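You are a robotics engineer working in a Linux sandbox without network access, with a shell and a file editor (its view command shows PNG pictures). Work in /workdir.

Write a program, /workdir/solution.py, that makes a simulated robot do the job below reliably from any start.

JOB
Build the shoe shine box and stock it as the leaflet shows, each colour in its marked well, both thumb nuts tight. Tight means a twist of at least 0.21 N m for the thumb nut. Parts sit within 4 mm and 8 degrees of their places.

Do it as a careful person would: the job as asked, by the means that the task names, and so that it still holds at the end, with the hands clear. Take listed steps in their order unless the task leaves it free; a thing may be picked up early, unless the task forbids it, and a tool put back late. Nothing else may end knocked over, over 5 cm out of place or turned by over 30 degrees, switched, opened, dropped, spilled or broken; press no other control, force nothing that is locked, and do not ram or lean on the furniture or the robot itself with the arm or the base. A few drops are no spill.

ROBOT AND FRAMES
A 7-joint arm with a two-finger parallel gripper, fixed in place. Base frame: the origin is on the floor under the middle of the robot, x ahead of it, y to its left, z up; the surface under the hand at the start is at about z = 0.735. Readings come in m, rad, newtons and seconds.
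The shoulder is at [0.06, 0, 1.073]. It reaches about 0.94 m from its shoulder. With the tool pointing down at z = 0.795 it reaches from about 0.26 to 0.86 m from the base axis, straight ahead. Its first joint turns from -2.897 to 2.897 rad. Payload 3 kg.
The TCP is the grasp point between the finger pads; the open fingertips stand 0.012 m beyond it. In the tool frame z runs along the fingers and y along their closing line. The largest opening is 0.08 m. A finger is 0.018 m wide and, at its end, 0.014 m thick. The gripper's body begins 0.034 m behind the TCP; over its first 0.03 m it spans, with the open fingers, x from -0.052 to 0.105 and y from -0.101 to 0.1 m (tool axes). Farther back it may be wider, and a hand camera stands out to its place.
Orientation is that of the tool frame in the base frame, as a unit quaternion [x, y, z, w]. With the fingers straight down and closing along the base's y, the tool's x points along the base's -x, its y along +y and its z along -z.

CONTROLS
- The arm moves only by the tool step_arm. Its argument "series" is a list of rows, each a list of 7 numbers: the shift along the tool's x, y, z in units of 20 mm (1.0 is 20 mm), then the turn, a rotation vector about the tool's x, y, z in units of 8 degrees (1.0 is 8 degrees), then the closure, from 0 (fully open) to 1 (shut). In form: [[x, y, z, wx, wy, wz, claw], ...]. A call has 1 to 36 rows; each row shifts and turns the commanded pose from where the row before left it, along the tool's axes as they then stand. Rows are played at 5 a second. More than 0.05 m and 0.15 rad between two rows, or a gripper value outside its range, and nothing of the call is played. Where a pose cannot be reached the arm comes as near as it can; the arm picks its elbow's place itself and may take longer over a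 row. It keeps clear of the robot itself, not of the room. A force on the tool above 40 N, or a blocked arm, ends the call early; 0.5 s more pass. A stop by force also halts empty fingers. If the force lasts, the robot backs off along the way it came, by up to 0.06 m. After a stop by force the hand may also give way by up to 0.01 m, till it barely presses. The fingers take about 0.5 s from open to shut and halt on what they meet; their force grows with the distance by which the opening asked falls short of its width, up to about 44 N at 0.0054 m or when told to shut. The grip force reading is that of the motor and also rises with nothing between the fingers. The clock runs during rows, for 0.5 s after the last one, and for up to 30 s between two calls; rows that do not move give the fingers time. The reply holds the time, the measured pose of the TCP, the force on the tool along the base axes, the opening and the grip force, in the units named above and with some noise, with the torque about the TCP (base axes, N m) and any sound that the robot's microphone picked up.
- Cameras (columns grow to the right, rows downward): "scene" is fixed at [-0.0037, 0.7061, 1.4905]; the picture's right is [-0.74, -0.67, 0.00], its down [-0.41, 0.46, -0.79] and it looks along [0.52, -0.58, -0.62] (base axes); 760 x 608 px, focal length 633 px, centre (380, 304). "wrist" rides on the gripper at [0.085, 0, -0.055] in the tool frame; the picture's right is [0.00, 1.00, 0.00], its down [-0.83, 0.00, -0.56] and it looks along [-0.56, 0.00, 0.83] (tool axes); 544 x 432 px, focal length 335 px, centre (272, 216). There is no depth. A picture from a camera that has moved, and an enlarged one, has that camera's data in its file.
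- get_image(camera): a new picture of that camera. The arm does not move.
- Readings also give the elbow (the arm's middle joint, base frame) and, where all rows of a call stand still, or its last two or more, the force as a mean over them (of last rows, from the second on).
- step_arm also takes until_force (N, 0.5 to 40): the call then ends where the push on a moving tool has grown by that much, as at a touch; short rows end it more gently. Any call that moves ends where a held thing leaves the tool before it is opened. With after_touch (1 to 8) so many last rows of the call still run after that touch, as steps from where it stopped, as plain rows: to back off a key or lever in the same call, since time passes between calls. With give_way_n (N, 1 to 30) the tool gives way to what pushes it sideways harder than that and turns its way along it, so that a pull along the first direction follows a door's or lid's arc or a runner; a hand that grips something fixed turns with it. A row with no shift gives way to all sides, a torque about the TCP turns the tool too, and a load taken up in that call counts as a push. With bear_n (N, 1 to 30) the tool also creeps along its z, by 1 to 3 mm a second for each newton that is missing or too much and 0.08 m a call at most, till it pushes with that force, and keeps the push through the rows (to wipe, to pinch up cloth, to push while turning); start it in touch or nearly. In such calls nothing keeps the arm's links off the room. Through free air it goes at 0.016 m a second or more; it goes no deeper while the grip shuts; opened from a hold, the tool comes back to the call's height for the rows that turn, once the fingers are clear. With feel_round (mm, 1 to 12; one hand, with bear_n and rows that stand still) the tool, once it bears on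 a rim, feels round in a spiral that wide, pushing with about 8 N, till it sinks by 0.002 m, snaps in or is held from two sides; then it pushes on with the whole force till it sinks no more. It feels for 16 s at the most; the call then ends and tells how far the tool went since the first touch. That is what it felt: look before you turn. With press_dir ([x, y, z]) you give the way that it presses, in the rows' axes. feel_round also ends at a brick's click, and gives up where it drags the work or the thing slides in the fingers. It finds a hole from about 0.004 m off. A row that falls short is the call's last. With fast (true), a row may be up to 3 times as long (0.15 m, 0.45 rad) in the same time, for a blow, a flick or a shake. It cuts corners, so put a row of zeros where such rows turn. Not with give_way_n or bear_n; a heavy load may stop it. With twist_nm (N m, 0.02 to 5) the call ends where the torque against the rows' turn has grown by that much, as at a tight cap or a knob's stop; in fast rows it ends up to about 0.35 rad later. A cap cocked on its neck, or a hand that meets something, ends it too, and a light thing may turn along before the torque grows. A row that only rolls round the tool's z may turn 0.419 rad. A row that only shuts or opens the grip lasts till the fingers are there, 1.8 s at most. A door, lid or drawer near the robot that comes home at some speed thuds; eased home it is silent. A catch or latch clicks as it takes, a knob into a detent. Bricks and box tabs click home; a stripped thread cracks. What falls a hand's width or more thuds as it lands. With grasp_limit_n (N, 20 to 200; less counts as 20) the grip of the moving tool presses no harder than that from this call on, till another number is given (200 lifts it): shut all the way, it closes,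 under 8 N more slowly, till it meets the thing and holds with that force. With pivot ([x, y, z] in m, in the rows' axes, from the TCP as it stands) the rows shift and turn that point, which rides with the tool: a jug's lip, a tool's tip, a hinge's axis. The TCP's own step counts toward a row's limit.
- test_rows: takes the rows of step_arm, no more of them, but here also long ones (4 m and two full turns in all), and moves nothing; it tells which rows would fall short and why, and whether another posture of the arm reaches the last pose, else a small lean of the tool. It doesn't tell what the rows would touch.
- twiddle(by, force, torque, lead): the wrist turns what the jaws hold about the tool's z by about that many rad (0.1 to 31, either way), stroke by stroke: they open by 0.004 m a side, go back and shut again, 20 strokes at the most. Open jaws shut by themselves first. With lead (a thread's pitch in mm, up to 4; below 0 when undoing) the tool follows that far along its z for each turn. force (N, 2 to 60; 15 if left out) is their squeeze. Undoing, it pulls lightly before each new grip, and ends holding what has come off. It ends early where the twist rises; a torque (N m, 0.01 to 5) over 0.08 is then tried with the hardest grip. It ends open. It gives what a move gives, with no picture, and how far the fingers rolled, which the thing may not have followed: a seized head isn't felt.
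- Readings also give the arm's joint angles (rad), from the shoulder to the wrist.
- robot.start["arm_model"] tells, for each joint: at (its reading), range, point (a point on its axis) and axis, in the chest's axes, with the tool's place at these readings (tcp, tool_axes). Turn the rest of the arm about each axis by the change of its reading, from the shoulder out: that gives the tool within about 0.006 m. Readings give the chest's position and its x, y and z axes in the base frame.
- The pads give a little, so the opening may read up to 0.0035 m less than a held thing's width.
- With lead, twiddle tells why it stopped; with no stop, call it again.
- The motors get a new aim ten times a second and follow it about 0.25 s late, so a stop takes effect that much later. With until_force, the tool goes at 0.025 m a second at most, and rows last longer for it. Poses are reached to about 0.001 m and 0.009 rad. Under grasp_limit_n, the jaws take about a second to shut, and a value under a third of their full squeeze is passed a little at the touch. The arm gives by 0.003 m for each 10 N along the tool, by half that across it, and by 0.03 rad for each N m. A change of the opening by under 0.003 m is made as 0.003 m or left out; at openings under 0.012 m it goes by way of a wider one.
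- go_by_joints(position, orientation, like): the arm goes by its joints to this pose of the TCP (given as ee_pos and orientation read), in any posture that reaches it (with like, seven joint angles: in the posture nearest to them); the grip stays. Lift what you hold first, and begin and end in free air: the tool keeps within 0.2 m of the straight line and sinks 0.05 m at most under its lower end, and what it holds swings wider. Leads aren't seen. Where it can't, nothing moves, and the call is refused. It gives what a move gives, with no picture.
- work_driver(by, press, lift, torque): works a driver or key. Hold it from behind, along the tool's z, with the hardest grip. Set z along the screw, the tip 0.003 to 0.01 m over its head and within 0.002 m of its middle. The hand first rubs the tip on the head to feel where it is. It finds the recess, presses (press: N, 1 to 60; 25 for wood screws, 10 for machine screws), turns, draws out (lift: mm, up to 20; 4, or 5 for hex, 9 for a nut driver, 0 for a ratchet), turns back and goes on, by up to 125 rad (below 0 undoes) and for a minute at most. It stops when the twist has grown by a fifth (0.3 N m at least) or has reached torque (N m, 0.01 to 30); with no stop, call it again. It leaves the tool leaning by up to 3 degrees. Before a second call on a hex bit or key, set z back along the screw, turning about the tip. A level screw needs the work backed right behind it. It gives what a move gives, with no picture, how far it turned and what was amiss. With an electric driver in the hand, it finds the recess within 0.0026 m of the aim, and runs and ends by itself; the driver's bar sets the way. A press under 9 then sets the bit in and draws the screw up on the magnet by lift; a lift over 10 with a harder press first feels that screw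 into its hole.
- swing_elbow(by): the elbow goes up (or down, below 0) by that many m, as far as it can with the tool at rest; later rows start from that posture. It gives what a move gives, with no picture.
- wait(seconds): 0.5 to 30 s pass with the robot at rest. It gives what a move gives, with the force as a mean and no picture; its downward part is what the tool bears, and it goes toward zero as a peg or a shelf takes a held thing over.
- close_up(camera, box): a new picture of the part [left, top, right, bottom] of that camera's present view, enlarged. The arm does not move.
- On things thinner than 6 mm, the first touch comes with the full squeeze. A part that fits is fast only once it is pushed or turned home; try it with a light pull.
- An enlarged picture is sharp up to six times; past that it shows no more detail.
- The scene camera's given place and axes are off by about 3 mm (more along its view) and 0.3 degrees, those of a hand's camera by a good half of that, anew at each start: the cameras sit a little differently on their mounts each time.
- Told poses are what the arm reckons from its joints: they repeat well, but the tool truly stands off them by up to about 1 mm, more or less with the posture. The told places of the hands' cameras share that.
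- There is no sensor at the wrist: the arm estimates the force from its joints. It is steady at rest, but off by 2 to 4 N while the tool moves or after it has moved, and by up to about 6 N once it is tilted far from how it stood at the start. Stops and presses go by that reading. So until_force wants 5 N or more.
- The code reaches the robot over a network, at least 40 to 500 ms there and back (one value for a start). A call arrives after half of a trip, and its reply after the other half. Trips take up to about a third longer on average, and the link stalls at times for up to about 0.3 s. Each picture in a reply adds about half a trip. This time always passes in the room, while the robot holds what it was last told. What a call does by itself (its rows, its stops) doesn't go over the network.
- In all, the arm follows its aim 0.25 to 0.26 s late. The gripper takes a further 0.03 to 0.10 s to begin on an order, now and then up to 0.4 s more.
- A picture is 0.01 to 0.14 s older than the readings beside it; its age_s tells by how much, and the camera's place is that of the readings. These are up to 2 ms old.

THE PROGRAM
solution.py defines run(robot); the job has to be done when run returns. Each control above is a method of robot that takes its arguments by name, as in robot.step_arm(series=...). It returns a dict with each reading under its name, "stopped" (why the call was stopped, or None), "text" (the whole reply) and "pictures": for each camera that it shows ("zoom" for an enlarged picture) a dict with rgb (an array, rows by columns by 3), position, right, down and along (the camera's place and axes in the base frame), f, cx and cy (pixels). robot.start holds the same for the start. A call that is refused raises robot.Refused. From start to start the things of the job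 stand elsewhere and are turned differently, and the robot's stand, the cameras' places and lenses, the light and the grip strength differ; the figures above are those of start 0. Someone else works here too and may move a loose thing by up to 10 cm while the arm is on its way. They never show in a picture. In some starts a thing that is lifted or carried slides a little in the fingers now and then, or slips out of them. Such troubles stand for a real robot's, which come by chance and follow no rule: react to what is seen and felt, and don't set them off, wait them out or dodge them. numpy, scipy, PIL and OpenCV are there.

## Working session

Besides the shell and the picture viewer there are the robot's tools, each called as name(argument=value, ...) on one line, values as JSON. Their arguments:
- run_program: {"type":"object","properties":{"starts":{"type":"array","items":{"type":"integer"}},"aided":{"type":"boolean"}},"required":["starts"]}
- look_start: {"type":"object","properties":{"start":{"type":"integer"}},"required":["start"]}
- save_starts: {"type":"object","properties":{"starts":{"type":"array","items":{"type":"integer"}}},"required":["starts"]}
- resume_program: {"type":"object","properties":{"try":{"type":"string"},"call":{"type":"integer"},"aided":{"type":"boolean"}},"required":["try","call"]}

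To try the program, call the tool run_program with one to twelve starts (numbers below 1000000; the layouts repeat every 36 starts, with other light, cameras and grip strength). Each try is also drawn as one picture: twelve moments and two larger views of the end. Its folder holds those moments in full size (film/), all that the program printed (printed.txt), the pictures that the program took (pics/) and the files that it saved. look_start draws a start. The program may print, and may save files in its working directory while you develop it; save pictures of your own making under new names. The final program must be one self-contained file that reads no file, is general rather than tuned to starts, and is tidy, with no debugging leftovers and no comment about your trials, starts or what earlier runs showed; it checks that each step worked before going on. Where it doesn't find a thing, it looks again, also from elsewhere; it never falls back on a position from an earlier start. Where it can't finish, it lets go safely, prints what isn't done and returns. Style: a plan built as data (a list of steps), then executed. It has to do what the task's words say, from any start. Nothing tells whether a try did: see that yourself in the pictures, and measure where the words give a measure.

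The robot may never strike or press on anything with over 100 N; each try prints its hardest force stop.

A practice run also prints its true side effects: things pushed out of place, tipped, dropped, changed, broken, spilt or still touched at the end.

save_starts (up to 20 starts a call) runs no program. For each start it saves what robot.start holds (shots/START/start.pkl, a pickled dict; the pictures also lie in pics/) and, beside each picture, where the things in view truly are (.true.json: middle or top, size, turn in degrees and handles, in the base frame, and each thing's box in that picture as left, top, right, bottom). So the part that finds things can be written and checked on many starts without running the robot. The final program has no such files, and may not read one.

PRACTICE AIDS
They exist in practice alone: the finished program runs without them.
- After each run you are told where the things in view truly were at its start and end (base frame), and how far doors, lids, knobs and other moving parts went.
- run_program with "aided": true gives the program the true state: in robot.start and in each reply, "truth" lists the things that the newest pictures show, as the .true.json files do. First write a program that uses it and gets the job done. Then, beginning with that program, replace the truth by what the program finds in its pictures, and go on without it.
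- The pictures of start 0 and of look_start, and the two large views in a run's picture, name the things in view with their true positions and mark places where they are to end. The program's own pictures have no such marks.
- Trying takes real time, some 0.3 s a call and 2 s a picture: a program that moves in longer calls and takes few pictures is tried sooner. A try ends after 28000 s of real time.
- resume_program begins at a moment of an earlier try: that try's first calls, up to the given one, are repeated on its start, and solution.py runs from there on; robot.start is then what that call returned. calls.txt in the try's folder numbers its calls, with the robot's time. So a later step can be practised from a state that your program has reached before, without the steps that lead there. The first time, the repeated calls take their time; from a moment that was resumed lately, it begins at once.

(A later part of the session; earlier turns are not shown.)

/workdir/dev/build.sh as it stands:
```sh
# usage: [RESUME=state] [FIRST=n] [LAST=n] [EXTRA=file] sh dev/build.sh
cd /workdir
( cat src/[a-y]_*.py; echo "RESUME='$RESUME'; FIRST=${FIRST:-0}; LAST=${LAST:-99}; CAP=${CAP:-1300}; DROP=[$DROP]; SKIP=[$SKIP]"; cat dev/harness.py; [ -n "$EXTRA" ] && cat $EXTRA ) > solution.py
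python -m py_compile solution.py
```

```bash
cd /workdir && cat src/g_plan.py; sed -n 1,60p src/f_things.py
```

```text
# ---------------------------------------------------------------------------------------------- planning

HIGH = TABLE + 0.19
SLACK = 3.5 * MM


def hand_points(gap):
    """Points of the hand in the tool's frame, and the room that each one takes."""
    rows = [np.column_stack([carry(T, shape.skin), np.full(len(shape.skin), 0 if shape is FINGER else 2 * MM)])
            for shape, T in [*hand_pieces(pose(), gap), (CAMERA, pose())]]
    wrist = np.array([(0, 0, -150, 48), (0, -58, -135, 40), (0, 55, -122, 18)]) * MM
    return np.concatenate([*rows, wrist])


def part_points(shape):
    return np.column_stack([shape.skin[::3], np.zeros(len(shape.skin[::3]))])


def clearance(poses, spheres, solids, floor=TABLE, within=0.012):
    """For each pose, the least distance of its spheres (x, y, z, radius) from the floor and the solids (shape, pose)."""
    form, poses = poses.shape[:-2], poses.reshape(-1, 4, 4)
    least = np.zeros(len(poses))
    for first in range(0, len(poses), 200):
        some = poses[first:first + 200].astype(np.float32)
        x, y, z = (some[:, i, :3] @ spheres[:, :3].T.astype(np.float32) + some[:, i, 3:] for i in range(3))
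        room = np.minimum(z - floor - spheres[:, 3], within)
        reach = (spheres[:, 3] + within).astype(np.float32)
        for shape, T in solids:
            corners = carry(T, shape.corners).astype(np.float32)
            low, high = corners.min(0), corners.max(0)
            at = np.nonzero((z < high[2] + reach) & (x > low[0] - reach) & (x < high[0] + reach)
                            & (y > low[1] - reach) & (y < high[1] + reach))
            points, radii = carry(inverse(T), np.column_stack([x[at], y[at], z[at]])), spheres[at[1], 3]
            for group in (radii < 5 * MM, radii >= 5 * MM):
                if group.any():
                    where = at[0][group], at[1][group]
                    room[where] = np.minimum(room[where], shape.distance(points[group], within + radii[group].max()) - radii[group])
        least[first:first + 200] = room.min(1)
    return least.reshape(form)


def in_the_way(things, poses, spheres, margin=2 * MM):
    return [thing for thing in things if clearance(poses, spheres, [thing.solid], 0).min() < margin]


def arm_balls(chain, q):
    """The centres of balls, 52 mm in radius, that fill the wrist and the forearm."""
    tools, joints, axes = chain.forward(q)
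    back = axes[:, 4] * np.sign((axes[:, 4] * (joints[:, 3] - joints[:, 4])).sum(1, keepdims=True))
    spots = np.array([(0, -20), (0, 30), (0, 78), (60, 68), (120, 45), (130, -5), (190, 0), (250, 0)]) * MM
    forearm = joints[:, None, 4] + spots @ np.stack([back, axes[:, 5]], 1)
    return np.concatenate([carry(tools, np.outer((-0.19, -0.245), Z)), forearm], 1)


def arm_clearance(chain, q, solids):
    """The least distance of the forearm and the wrist from the table and the solids."""
    return clearance(pose(arm_balls(chain, q)), np.array([[0, 0, 0, 0.052]]), solids, within=0.04).min(1)


def way_up(tools):
    """The direction in which the open fingers leave what they straddle: upwards, and backwards too if they lean far."""
    closing, along = tools[..., :3, 1], tools[..., :3, 2]
    return unit(Z - closing * closing[..., 2:] - 0.6 * along * (along[..., 2:] > -0.68))


def rise(tools, spheres, least):
    """How far each tool has to rise for its spheres to pass over everything."""
    lowest = (tools[..., 2, :3] @ spheres[:, :3].T - spheres[:, 3]).min(-1) + tools[..., 2, 3]
    return np.maximum(HIGH - lowest, least)


def stances(chain, tools, gap, solids, lift, roll=40 * DEG):
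    """The cost of standing at each tool pose, having come down from lift above it, with the closing line level to within roll."""
    form, tools = tools.shape[:-2], tools.reshape(-1, 4, 4)
    costs = np.full(len(tools), np.inf)
    ok = np.flatnonzero((tools[:, 2, 2] < -0.3) & (np.abs(tools[:, 2, 1]) < np.sin(roll)))
    room = clearance(tools[ok], hand_points(gap), solids)
    ok, room = ok[room > 0.8 * MM], room[room > 0.8 * MM]
    if len(ok):
        q, joints = chain.postures(tools[ok])
        ok, room, q, joints = (v[joints > 0.05] for v in (ok, room, q, joints))
    if len(ok):
        above, reached = chain.solve(shifted(tools[ok], lift * way_up(tools[ok])), q, 12)
        joints, camera_low = np.minimum(joints, chain.room(above)), np.minimum(np.arcsin(tools[ok, 2, 0]), 0)
        cost = (3 * np.maximum(1 - room / (6 * MM), 0) ** 2 + 0.4 * (1 - room / 0.012) + 5 * np.maximum(1 - joints / 0.45, 0) ** 2
                + 0.03 * (q[:, 6] ** 2 + q[:, 4] ** 2) + 1 + tools[ok, 2, 2] + 2 * camera_low ** 2)
        costs[ok] = np.where(reached & (joints > 0.05) & (arm_clearance(chain, q, solids) > 5 * MM), cost, np.inf)
    return costs.reshape(form)


def pickings(chain, tools, gap, solids):
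    """The same for taking a thing, which the camera has to see from above."""
    costs, sighted = np.full(tools.shape[:-2], np.inf), tools[..., 2, 0] > -0.45
    costs[sighted] = stances(chain, tools[sighted], gap, solids, 0.19)
    return costs


def column(tool):
    """The tool poses on the ways to and from this one, with open fingers and with a load."""
    return shifted(tool, np.concatenate([np.outer(np.array([0, 8, 18, 32, 50, 75, 110]) * MM, way) for way in (way_up(tool), Z)]))


def column_clear(tool, gap, solids):
    return clearance(column(tool), hand_points(gap), solids).min() > 0.5 * MM


def placements(chain, span, hold, goals, solids, drops):
    """The cost of each hold (first axis) for putting the part at each goal, with the tool poses and drops for it."""
    tools = goals @ hold[:, None]
    costs, chosen = np.full(tools.shape[:2], np.inf), np.zeros(tools.shape[:2])
    for drop in drops:
        todo = costs > 2
        cost = stances(chain, shifted(tools[todo], drop * Z), span + 2 * SLACK, solids, 0.17) + drop / (5 * MM)
        chosen[todo] = np.where(cost < costs[todo], drop, chosen[todo])
        costs[todo] = np.minimum(cost, costs[todo])
    return costs, shifted(tools, chosen[..., None] * Z), chosen


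def best_placement(costs, tools, span, solids):
    for index in np.argsort(costs)[:12]:
        if np.isfinite(costs[index]) and column_clear(tools[index], span + 2 * SLACK, solids):
            return index
    return None


# Goals are poses for a part, with their costs, the drops from which it may be let go and the grips that may bring it there.
Goals = namedtuple("Goals", "poses costs drops grips")
Move = namedtuple("Move", "cost tool end gap hold grips")


def usable_grips(kind, goals, low=-1, high=20):
    """Of the holds with costs from low to high, those that clear the part itself and point down at some goal."""
    for width, span, holds, costs in goals.grips:
        usable = (costs > low) & (costs <= high) & ((goals.poses @ holds[:, None])[..., 2, 2].min(1) < -0.3)
        usable[usable] = clearance(holds[usable], hand_points(span + 2 * SLACK), [(kind.shape, pose())], -1) > 1.5 * MM
        if usable.any():
            yield Grips(width, span, holds[usable], costs[usable])


def best_move(chain, kind, T, grips, goals, solids, bound):
    """The cheapest move below the bound, by one of these grips, that takes a part from T to one of the goals; or None."""
    _, span, holds, hold_costs = grips
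    tools, gaps = T @ kind.twins @ holds[:, None], np.minimum(span + 2 * np.array([7 * MM, SLACK]), OPEN)
    options = np.array([pickings(chain, tools, gap, solids) + extra for gap, extra in zip(gaps, (0, 1.5))])
    live = np.flatnonzero(options.min((0, 2)) + hold_costs < bound)
    if len(live) == 0:
        return None
    costs, ends, _ = placements(chain, span, holds[live], goals.poses, solids, goals.drops)
    costs += goals.costs
    totals = options[:, live] + (costs.min(1) + hold_costs[live])[:, None]
    for index in np.argsort(totals, axis=None)[:40]:
        narrow, row, turned = np.unravel_index(index, totals.shape)
        tool = tools[live[row], turned]
        if totals.flat[index] >= bound:
            break
        end = best_placement(costs[row], ends[row], span, solids) if column_clear(tool, gaps[narrow], solids) else None
        if end is not None:
            return Move(totals.flat[index], tool, ends[row, end], gaps[narrow], holds[live[row]], grips)
    return None


def plan_pick(chain, kind, T, goals, solids):
    """The best way to take a part at T so that it can be put at one of the goals, or None. Cheap holds are weighed first."""
    best, limits = None, (-1, 1.3, 2.5, 4, 5.5, 20)
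    for low, high in zip(limits, limits[1:]):
        for grips in usable_grips(kind, goals, low, high):
            best = best_move(chain, kind, T, grips, goals, solids, best.cost if best else 99) or best
        if best and best.cost < high + 1.2:
            break
    return best


def free_motions(kind, T, motions, solids):
    """The first of the motions, as far as the part at T has room for them."""
    room = clearance(shifted(np.array([pose(), *motions]) @ T, 2 * MM * Z), part_points(kind.shape), solids, 0, 2 * MM)
    return motions[np.minimum.accumulate(room[1:]) > min(room[0], 0) - 0.5 * MM]


def turns_about(hub, angles):
    return pose(hub) @ spin(angles) @ pose(-hub)


def shoves(kind, T):
    """The ways to push a part from T: the level motions that it goes through, the spot that is pushed and the first direction."""
    axis, centre = 2 if kind.round else 0, place(T, kind.shape.middle)
    yaw, length = heading(T[:3, axis]), np.ptp(kind.shape.corners[:, axis]) * np.hypot(*T[:2, axis])
    for way in level(yaw + around(4 if length > 0.05 else 16)):
        yield pose(np.outer(np.arange(0.008, 0.125, 0.008), way)), centre, way
    for end, sense in itertools.product((1, -1), repeat=2) if length > 0.05 and not kind.round else ():
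        spot, hub = centre + np.outer((0.4, -0.3), end * length * level(yaw))
        yield turns_about(hub, sense * np.arange(0.008, 0.125, 0.008) / (0.7 * length)), spot, level(yaw + end * sense * np.pi / 2)


def stroke(chain, kind, T, shove, solids, gap, heights, rolls):
    """The tool poses for as much of a shove as there is room for: first the start, then one for each motion.

    Both fingers push if the gap is shut, or else one of them; the heights are shares of the side that is pushed.
    """
    (motions, spot, way), hand, part = shove, hand_points(gap), [(kind.shape, T)]
    motions, skin = free_motions(kind, T, motions, solids), carry(T, kind.shape.skin) - spot
    skin = skin[np.abs(skin @ np.cross(Z, way)) < 0.01]
    if len(motions) == 0 or len(skin) == 0:
        return []
    rear = skin[skin @ way < (skin @ way).min() + 4 * MM]
    swing, lean, height, roll, side = grid(around(32), np.array([0, 12, -12, 22, 32]) * DEG, heights, rolls, (1, -1) if gap else (0,))
    axes = tool_axes(heading(way) + swing, lean) @ turn(np.outer(-roll * side * DEG, X))
    tips = carry(pose(R=axes), box((-9, 9), (-7, 7) if gap else (-14, 14), (12,)) * MM)
    lowest = tips[..., 2:] < tips[..., 2:].min(1, keepdims=True) + 0.3 * MM
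    lift = np.maximum(rear[:, 2].min() + height * np.ptp(rear[:, 2]), TABLE + 2 * MM - spot[2])
    starts = pose(spot + (skin @ way).min() * way + np.outer(lift, Z) - (tips * lowest).sum(1) / lowest.sum(1), axes)
    starts = starts @ pose(np.outer(side * (gap / 2 + 7 * MM), Y))
    ok = np.flatnonzero(clearance(starts, hand[::7], solids, within=MM) > -2 * MM)
    starts = shifted(starts[ok, None], np.outer(np.arange(0, -24, -1.2) * MM, way))
    apart = clearance(starts, hand[hand[:, 3] == 0][::2], part, 0, 4 * MM) > 2.5 * MM
    starts = starts[np.arange(len(ok)), apart.argmax(1)]
    costs = stances(chain, starts, gap, solids + part, 0.19) + (np.abs(np.sin(2 * swing)) + 2 * np.abs(lean) + height)[ok]
    starts, costs = (v[np.argsort(costs)[:min(np.isfinite(costs).sum(), 40)]] for v in (starts, costs))
    tracks = shifted(starts[:, None], carry(np.array([pose(), *motions]), spot[None])[:, 0] - spot)
    tracks[:, 1:, :3, 3] += 3 * MM * (motions[:, :3, :3] @ way)
    free = np.minimum.accumulate(clearance(tracks, hand[::2], solids, within=2 * MM), 1) > MM
    for best in np.argsort(costs - free.sum(1))[:8]:
        track = tracks[best, free[best]]
        q, joints = chain.postures(track)
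        track = track[np.logical_and.accumulate((joints > 0.05) & (arm_clearance(chain, q, solids) > 5 * MM))]
        if len(track) > 1 and column_clear(track[0], gap, solids + part) and column_clear(track[-1], gap, solids):
            return track
    return []


def grip_room(kind, T, goals, solids):
    """A function that tells, for poses to which a part at T may be slid, how much room the hand has to take it there."""
    options = []
    for _, span, holds, costs in usable_grips(kind, goals):
        hand, holds = hand_points(span + 3 * SLACK)[::3], (kind.twins @ holds[:, None]).reshape(-1, 4, 4)
        tools = T @ holds
        ok = (tools[:, 2, 2] < -0.6) & (tools[:, 2, 0] > -0.3) & (np.abs(tools[:, 2, 1]) < 0.14)
        ok[ok] = clearance(tools[ok], hand, []) > 0.8 * MM
        if ok.any():
            apart = leaders(carry(tools[ok], np.array([0 * Z, 0.1 * X, 0.1 * Y])), tools[ok, 2, 0] / 2 - tools[ok, 2, 2], 0.025, 16)
            options.append((holds[ok][apart], hand))
    return lambda poses: np.max([np.full(len(poses), -1.0), *[clearance(poses[:, None] @ holds, hand, solids, 0).max(1)
                                                              for holds, hand in options]], 0)


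# A push follows its track of tool poses with the fingers at a gap. If it has grips, the fingers then shut on the part.
Push = namedtuple("Push", "track gap end grips", defaults=[None])
PINCH = Grips(8 * MM, 8 * MM, None, None)


def can_place(chain, hold, goals, solids):
    return np.isfinite(placements(chain, PINCH.span, hold[None], goals.poses, solids, (0,))[0]).any()


def plan_snatch(chain, kind, T, solids):
    """The best way to take a lying stick with the fingers askew, so that it turns in them as they shut; or None."""
    if kind not in (BOTTLES, DAUBERS) or abs(T[2, 2]) > 0.4:
        return None
    (foot, _), (top, length), yaw = kind.shape.profile[0], kind.shape.profile[-1], heading(T[:3, 2])
    spots, skews = grid(np.linspace(0.26, 0.68, 7) * length, np.outer((30, 42, 50, 55, 59), (DEG, -DEG)).ravel())
    hubs = carry(T, np.outer(spots, Z))
    turns = [turns_about(hub, np.linspace(0, skew, 6)) for hub, skew in zip(hubs, skews)]
    touches = np.outer((foot, top), np.abs(np.tan(skews))) + 9 * MM / np.cos(skews)
    costs = skews ** 2 + np.maximum(touches + 4 * MM - [spots, length - spots], 0).sum(0) / (2 * MM)
    costs -= [0.6 * len(free_motions(kind, T, some, solids)) for some in turns]
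    way, flip, lean, roll, side, sink = grid(range(len(spots)), (0, np.pi), np.array([0, 10, -10, 20]) * DEG, np.array([0, 6, -6]) * DEG,
                                             np.array([0, 4, -4]) * MM, np.array([7, 4]) * MM)
    heights = np.maximum(-sink, TABLE + 2.5 * MM - hubs[way, 2]) + (12 * np.cos(lean) + 9 * np.abs(np.sin(lean))) * MM
    offsets, others = np.outer(side, level(yaw + np.pi / 2)), solids + [(kind.shape, T)]
    tools = pose(hubs[way] + offsets + np.outer(heights, Z), tool_axes(yaw + skews[way] + flip, lean)) @ spin(roll, X)
    costs = costs[way] + stances(chain, tools, OPEN, others, 0.19) + 60 * np.abs(side) + 4 * np.abs(roll) - 200 * sink
    best = best_placement(costs, tools, OPEN - 2 * SLACK, others)
    if best is None:
        return None
    return Push(tools[[best]], OPEN, shifted(turns[way[best]][-1] @ T, offsets[best]), Grips(2 * foot, 2 * kind.shape.high[0], None, None))


def plan_righting(chain, kind, T, goals, solids):
    """The best way to straddle the upper edge of a leaning long panel, so that the shutting fingers turn it up on its foot; or None."""
    T = kind.upright(T)
    if kind not in (SIDES, DIVIDERS) or not 0.3 < T[2, 2] < 0.95:
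        return None
    sense, xs = np.sign(T[2, 1]), [x for x in np.outer((24, 40, 56, 80, 110), (MM, -MM)).ravel() if abs(x) < kind.shape.high[0]]
    x, skew, bite, lean, flip, gap = grid(xs, np.array([12, 20, 28, 36]) * DEG, np.array([20, 14, 9]) * MM, np.array([0, 15, -15, 30, -30]) * DEG,
                                          (0, np.pi), (OPEN, 0.055))
    ends = T @ pose(-4 * MM * sense * Y) @ spin(-sense * skew, X) @ pose(4 * MM * sense * Y)
    holds = flat(x, 0, flip, 52 * MM * np.cos(skew) - bite) @ pose(R=tool_axes(0 * lean, lean)) @ pose(-12 * MM * Z)
    tools, others = ends @ holds, solids + [(kind.shape, T)]
    costs = 5 * skew - 200 * bite + 3 * np.abs(lean) + (x / 0.06) ** 2
    for width in np.unique(gap):
        costs[gap == width] += stances(chain, tools[gap == width], width, others, 0.19)
    for best in np.argsort(costs)[:min(np.isfinite(costs).sum(), 30)]:
        if column_clear(tools[best], gap[best], solids) and can_place(chain, holds[best], goals, solids):
            return Push(tools[[best]], gap[best], ends[best], PINCH)
    return None


def scoop_track(T, frame, roll, last_roll, bite, twist):
    """The tool poses that tip a lying end panel up by the rim's frame, and the panel's pose once the fingers have shut.

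    The lower finger starts by bite under the rim and goes deeper as the hand rolls, though the panel slides before it somewhat;
    its shutting lifts the rim the last of the way.
    """
    length, slope = carry(inverse(frame), END.corners)[:, 2].max(), np.arcsin(-(T @ frame)[2, 2])
    share, hinge = np.linspace(0, 1, 7), T @ frame @ pose(length * Z - 4 * MM * Y)
    shutting = np.arcsin(36 * MM / length)
    rising = max(np.pi / 2 - last_roll - shutting - slope, 0)
    parts = hinge @ spin(np.append(share * rising, rising + shutting), X) @ inverse(hinge) @ T
    pads = parts[:-1] @ frame @ pose(-4 * MM * Y) @ spin(np.interp(share, (0, 1), (np.pi / 2 - roll - slope, shutting)), X)
    offsets = np.outer(np.interp(share, (0, 1), (bite, 28 * MM)) - 12 * MM, Z) + np.outer(OPEN / 2 - 2 * MM * (share == 0), Y)
    return pads @ pose(offsets) @ twist, shifted(parts[-1], 0.015 * pads[-1, :3, 2])


def plan_scoop(chain, kind, T, goals, solids):
    """The best way to get one finger under a raised edge of an end panel and tip the panel up between the fingers; or None."""
    if kind is not ENDS or abs(T[2, 1]) < 0.5:
        return None
    frames = END_RIM @ spin(np.pi * ((T @ END_RIM)[:, 2, 1] < 0))
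    balance = np.abs(place(inverse(frames), 55 * MM * Z)[:, 0]) / 0.02 + 1.5 * (1 + frames[:, 2, 2])
    spot, roll, last_roll, bite, lean, flip = grid(range(len(frames)), np.array([48, 42, 35]) * DEG, np.array([60, 52]) * DEG,
                                                   np.array([24, 19, 14]) * MM, np.array([0, 18, -18]) * DEG, (0, np.pi))
    tracks, ends = map(np.array, zip(*map(scoop_track, itertools.repeat(T), frames[spot], roll, last_roll, bite, spin(lean, Y) @ spin(flip))))
    costs = balance[spot] - 10 * roll - 4 * last_roll - 350 * bite + 3 * np.abs(lean)
    costs += stances(chain, tracks[:, 0], OPEN, solids + [(END, T)], 0.19, 65 * DEG)
    live = np.isfinite(costs)
    costs[live] += stances(chain, tracks[live, 2::2], OPEN, solids, 0.12, 65 * DEG).mean(1)
    for best in np.argsort(costs)[:min(np.isfinite(costs).sum(), 30)]:
        if column_clear(tracks[best, 0], OPEN, solids) and can_place(chain, inverse(ends[best]) @ tracks[best, -1], goals, solids):
            return Push(tracks[best], OPEN, ends[best], PINCH)
    return None


def plan_tipping(*situation):
    return plan_scoop(*situation) or plan_righting(*situation)


def pushes(chain, kind, T, solids):
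    """Every push from T, of every length. Where the shut fingers don't get far, an open one is tried, and then its corner."""
    for shove in shoves(kind, T):
        track, gap = [], 0
        for style in ((0, (0.1, 0.5), (0,)), (OPEN, (0.1, 0.5), (0,)), (OPEN, (0.7, 0.85), (15, 30))):
            if len(track) < 6:
                track, gap = max((track, gap), (stroke(chain, kind, T, shove, solids, *style), style[0]), key=lambda pair: len(pair[0]))
        yield from (Push(track[:n + 1], gap, shove[0][n - 1] @ T) for n in range(1, len(track)))


def plan_push(chain, kind, T, goals, solids):
    """A snatch, or the first of up to three pushes after which a part at T can be taken, or else has more room; or None."""
    room_at = grip_room(kind, T, goals, solids)
    front, fallback = [[]], (room_at(T[None])[0] + 2 * MM, None)
    for _ in range(3):
        for done in front[:5]:
            there = done[-1].end if done else T
            last = plan_snatch(chain, kind, there, solids) or plan_tipping(chain, kind, there, goals, solids)
            if last:
                return [*done, last][0]
        series = [[*done, push] for done in front for push in pushes(chain, kind, done[-1].end if done else T, solids)]
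        if not series:
            break
        ends = np.array([some[-1].end for some in series])
        rooms = room_at(ends)
        merits = rooms - 0.25 * MM * np.array([sum(len(push.track) for push in some) for some in series])
        marks = carry(ends, np.array([kind.shape.low, kind.shape.high]))
        for best in leaders(marks, np.where(rooms > MM, merits, -np.inf), 0.015, 8):
            if plan_pick(chain, kind, ends[best], goals, solids):
                return series[best][0]
        fallback = max(fallback, (merits.max(), series[merits.argmax()][0]), key=lambda pair: pair[0])
        front = [series[i] for i in leaders(marks, merits, 0.02, 12)]
    return fallback[1]


def detours(chain, start, goal):
    """Series of postures from start to goal: straight, then raised and drawn in, then with the tool lifted along the way."""
    yield [start, goal]
    for shoulder, elbow in ((0.12, 0), (0.3, 0.15), (0.3, 0), (0.5, 0.4), (0.55, 0.1), (0.8, 0.7)):
        offset = np.array([0, -shoulder, 0, elbow, 0, 0, 0])
        yield [start, start + offset, goal + offset, goal]
    way = np.linspace(start, goal, 6)
    tools = chain.forward(way)[0]
    for lift in (0.05, 0.15):
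        lifts = np.maximum(tools[[0, -1], 2, 3].max() + lift - tools[:, 2, 3], 0)
        yield [start, *chain.solve(shifted(tools, np.outer(lifts, Z)), way)[0][1:-1], goal]


def route(chain, start, goal, spheres, solids, floor):
    """Postures that lead from start to goal, by the first detour that passes everything."""
    best = None
    for stops in detours(chain, start, goal):
        stops = np.clip(stops, chain.low + 0.02, chain.high - 0.02)
        path = np.concatenate([np.linspace(a, b, 3 + int(np.abs(b - a).max() / 0.06)) for a, b in zip(stops, stops[1:])])
        room = np.minimum(clearance(chain.forward(path)[0], spheres, solids, floor, 0.03), arm_clearance(chain, path, solids))
        margin = room.min() - min(0.025, 0.8 * room[0], 0.8 * room[-1], room[0] - MM, room[-1] - MM)
        if best is None or margin > best[0]:
            best = margin, stops
        if margin >= 0:
            break
    if best[0] < -0.015:
        raise Trouble("there is no clear way for the arm")
    return [q for a, b in zip(best[1], best[1][1:]) for q in legs(chain, a, b)]


def legs(chain, a, b):
    """Splits a move of the joints till each leg keeps the tool near a straight line."""
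    points = chain.forward(np.linspace(a, b, 9))[0][:, :3, 3]
    off = points - np.linspace(points[0], points[-1], 9)
    if np.linalg.norm(off, axis=1).max() < 0.1 and points[:, 2].min() > points[[0, -1], 2].min() - 0.03:
        return [b]
    return legs(chain, a, (a + b) / 2) + legs(chain, (a + b) / 2, b)


# ---------------------------------------------------------------------------------------------- the things

# A look is one way in which a thing may stand or lie: the piece of it that shows, the attitudes to start from,
# how freely these vary about its three axes, and the paint that shows if it isn't the thing's own.
Look = namedtuple("Look", "shape attitudes sway paint", defaults=[None])


def tipped(degrees, count):
    return np.concatenate([turn(np.outer(around(count), Z)) @ turn(angle * DEG * X) for angle in degrees])


def disc_looks(top, shape, underside):
    return [Look(top, tipped([0], 1), (0, 0, 0)), Look(top, tipped([18], 8), (0.5, 0.5, 0)), Look(top, tipped([45, 70], 12), (1, 1, 0)),
            Look(top, tipped([90], 24), (0, 1, 0)), Look(shape, tipped([90], 24), (0, 1, 0), underside),
            Look(shape, tipped([180], 1), (0, 0, 0), underside), Look(shape, tipped([110, 135, 160], 12), (1, 1, 0), underside)]


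def stick_looks(top, shape):
    return [Look(top, tipped([0], 1), (0, 0, 0)), Look(shape, tipped([65, 80, 90], 24), (1, 1, 0)),
            Look(shape, tipped([20, 45, 115, 145, 180], 12), (1, 1, 0))]


def panel_looks(shape):
    return [Look(shape, tipped([0], 48), (0, 0, 1))]


Grips = namedtuple("Grips", "width span holds costs")


def grips(width, spots, tilts, depths, flips=(0,), cost=0, span=None):
    """Tool poses in a part's frame, and their costs, from spots (x, z) of one width and the depths of these in the fingers.

    The span is the widest place that the fingers pass on their way there.
    """
    spot, tilt, depth, flip = grid(range(len(spots)), tilts, depths, flips)
    x, z = np.array(spots)[spot].T
    poses = flat(x * MM, 0, flip * np.pi, z * MM) @ pose(R=tool_axes(0 * tilt, tilt * DEG)) @ pose(np.outer(-depth * MM, Z))
    costs = np.minimum((tilt / 30) ** 2, 1.5 + np.abs(tilt) / 30) + (x / 45) ** 2 + (depth - min(depths)) / 2.5 + spot / 20
    return Grips(width * MM, (span or width) * MM, poses, cost + costs)


def edge_grips(xs):
    """Grips across the width of a long panel that lies on either face; the farther the fingertips sink past its middle, the better."""
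    x, tilt, sink, face, flip = grid(xs, np.array([0, 15, -15, 25, -25, 33, -33, 40, -40]) * DEG, (7, 2.6, 0), (1, -1), (0, 1))
    frames = flat(x * MM, 0, 0 * x, 26 * MM) @ spin(face * np.pi / 2, X) @ spin(flip * np.pi)
    heights = (12 * np.cos(tilt) + 9 * np.abs(np.sin(tilt)) - sink) * MM
    return Grips(52 * MM, 52 * MM, frames @ pose(np.outer(heights, Z), tool_axes(0 * tilt, tilt)), 4.5 - sink / 3.5 + (x / 70) ** 2)


def rim(spots):
    """Frames at spots (x, z, tilt) on a panel's rim and at their mirror images, with x along the rim and z into the panel."""
    x, z, tilt = np.array(spots).T
    frames = flat(x * MM, 0, 0 * x, z * MM) @ pose(R=tool_axes(0 * x, tilt * DEG))
    return np.concatenate([frames, spin(np.pi) @ frames])


END_RIM = rim([(0, 125, 0), (19, 125, 0), (-49, 90.5, 61), (-41, 105, 61), (-57, 76, 61), (-68.5, 45, 90),
               (0, 0, 180), (18, 0, 180), (36, 0, 180)])
```

```bash
cd /workdir && CAP=1600 sh dev/build.sh && cp -r src /tmp/src_073
```

```text
(no output)
```

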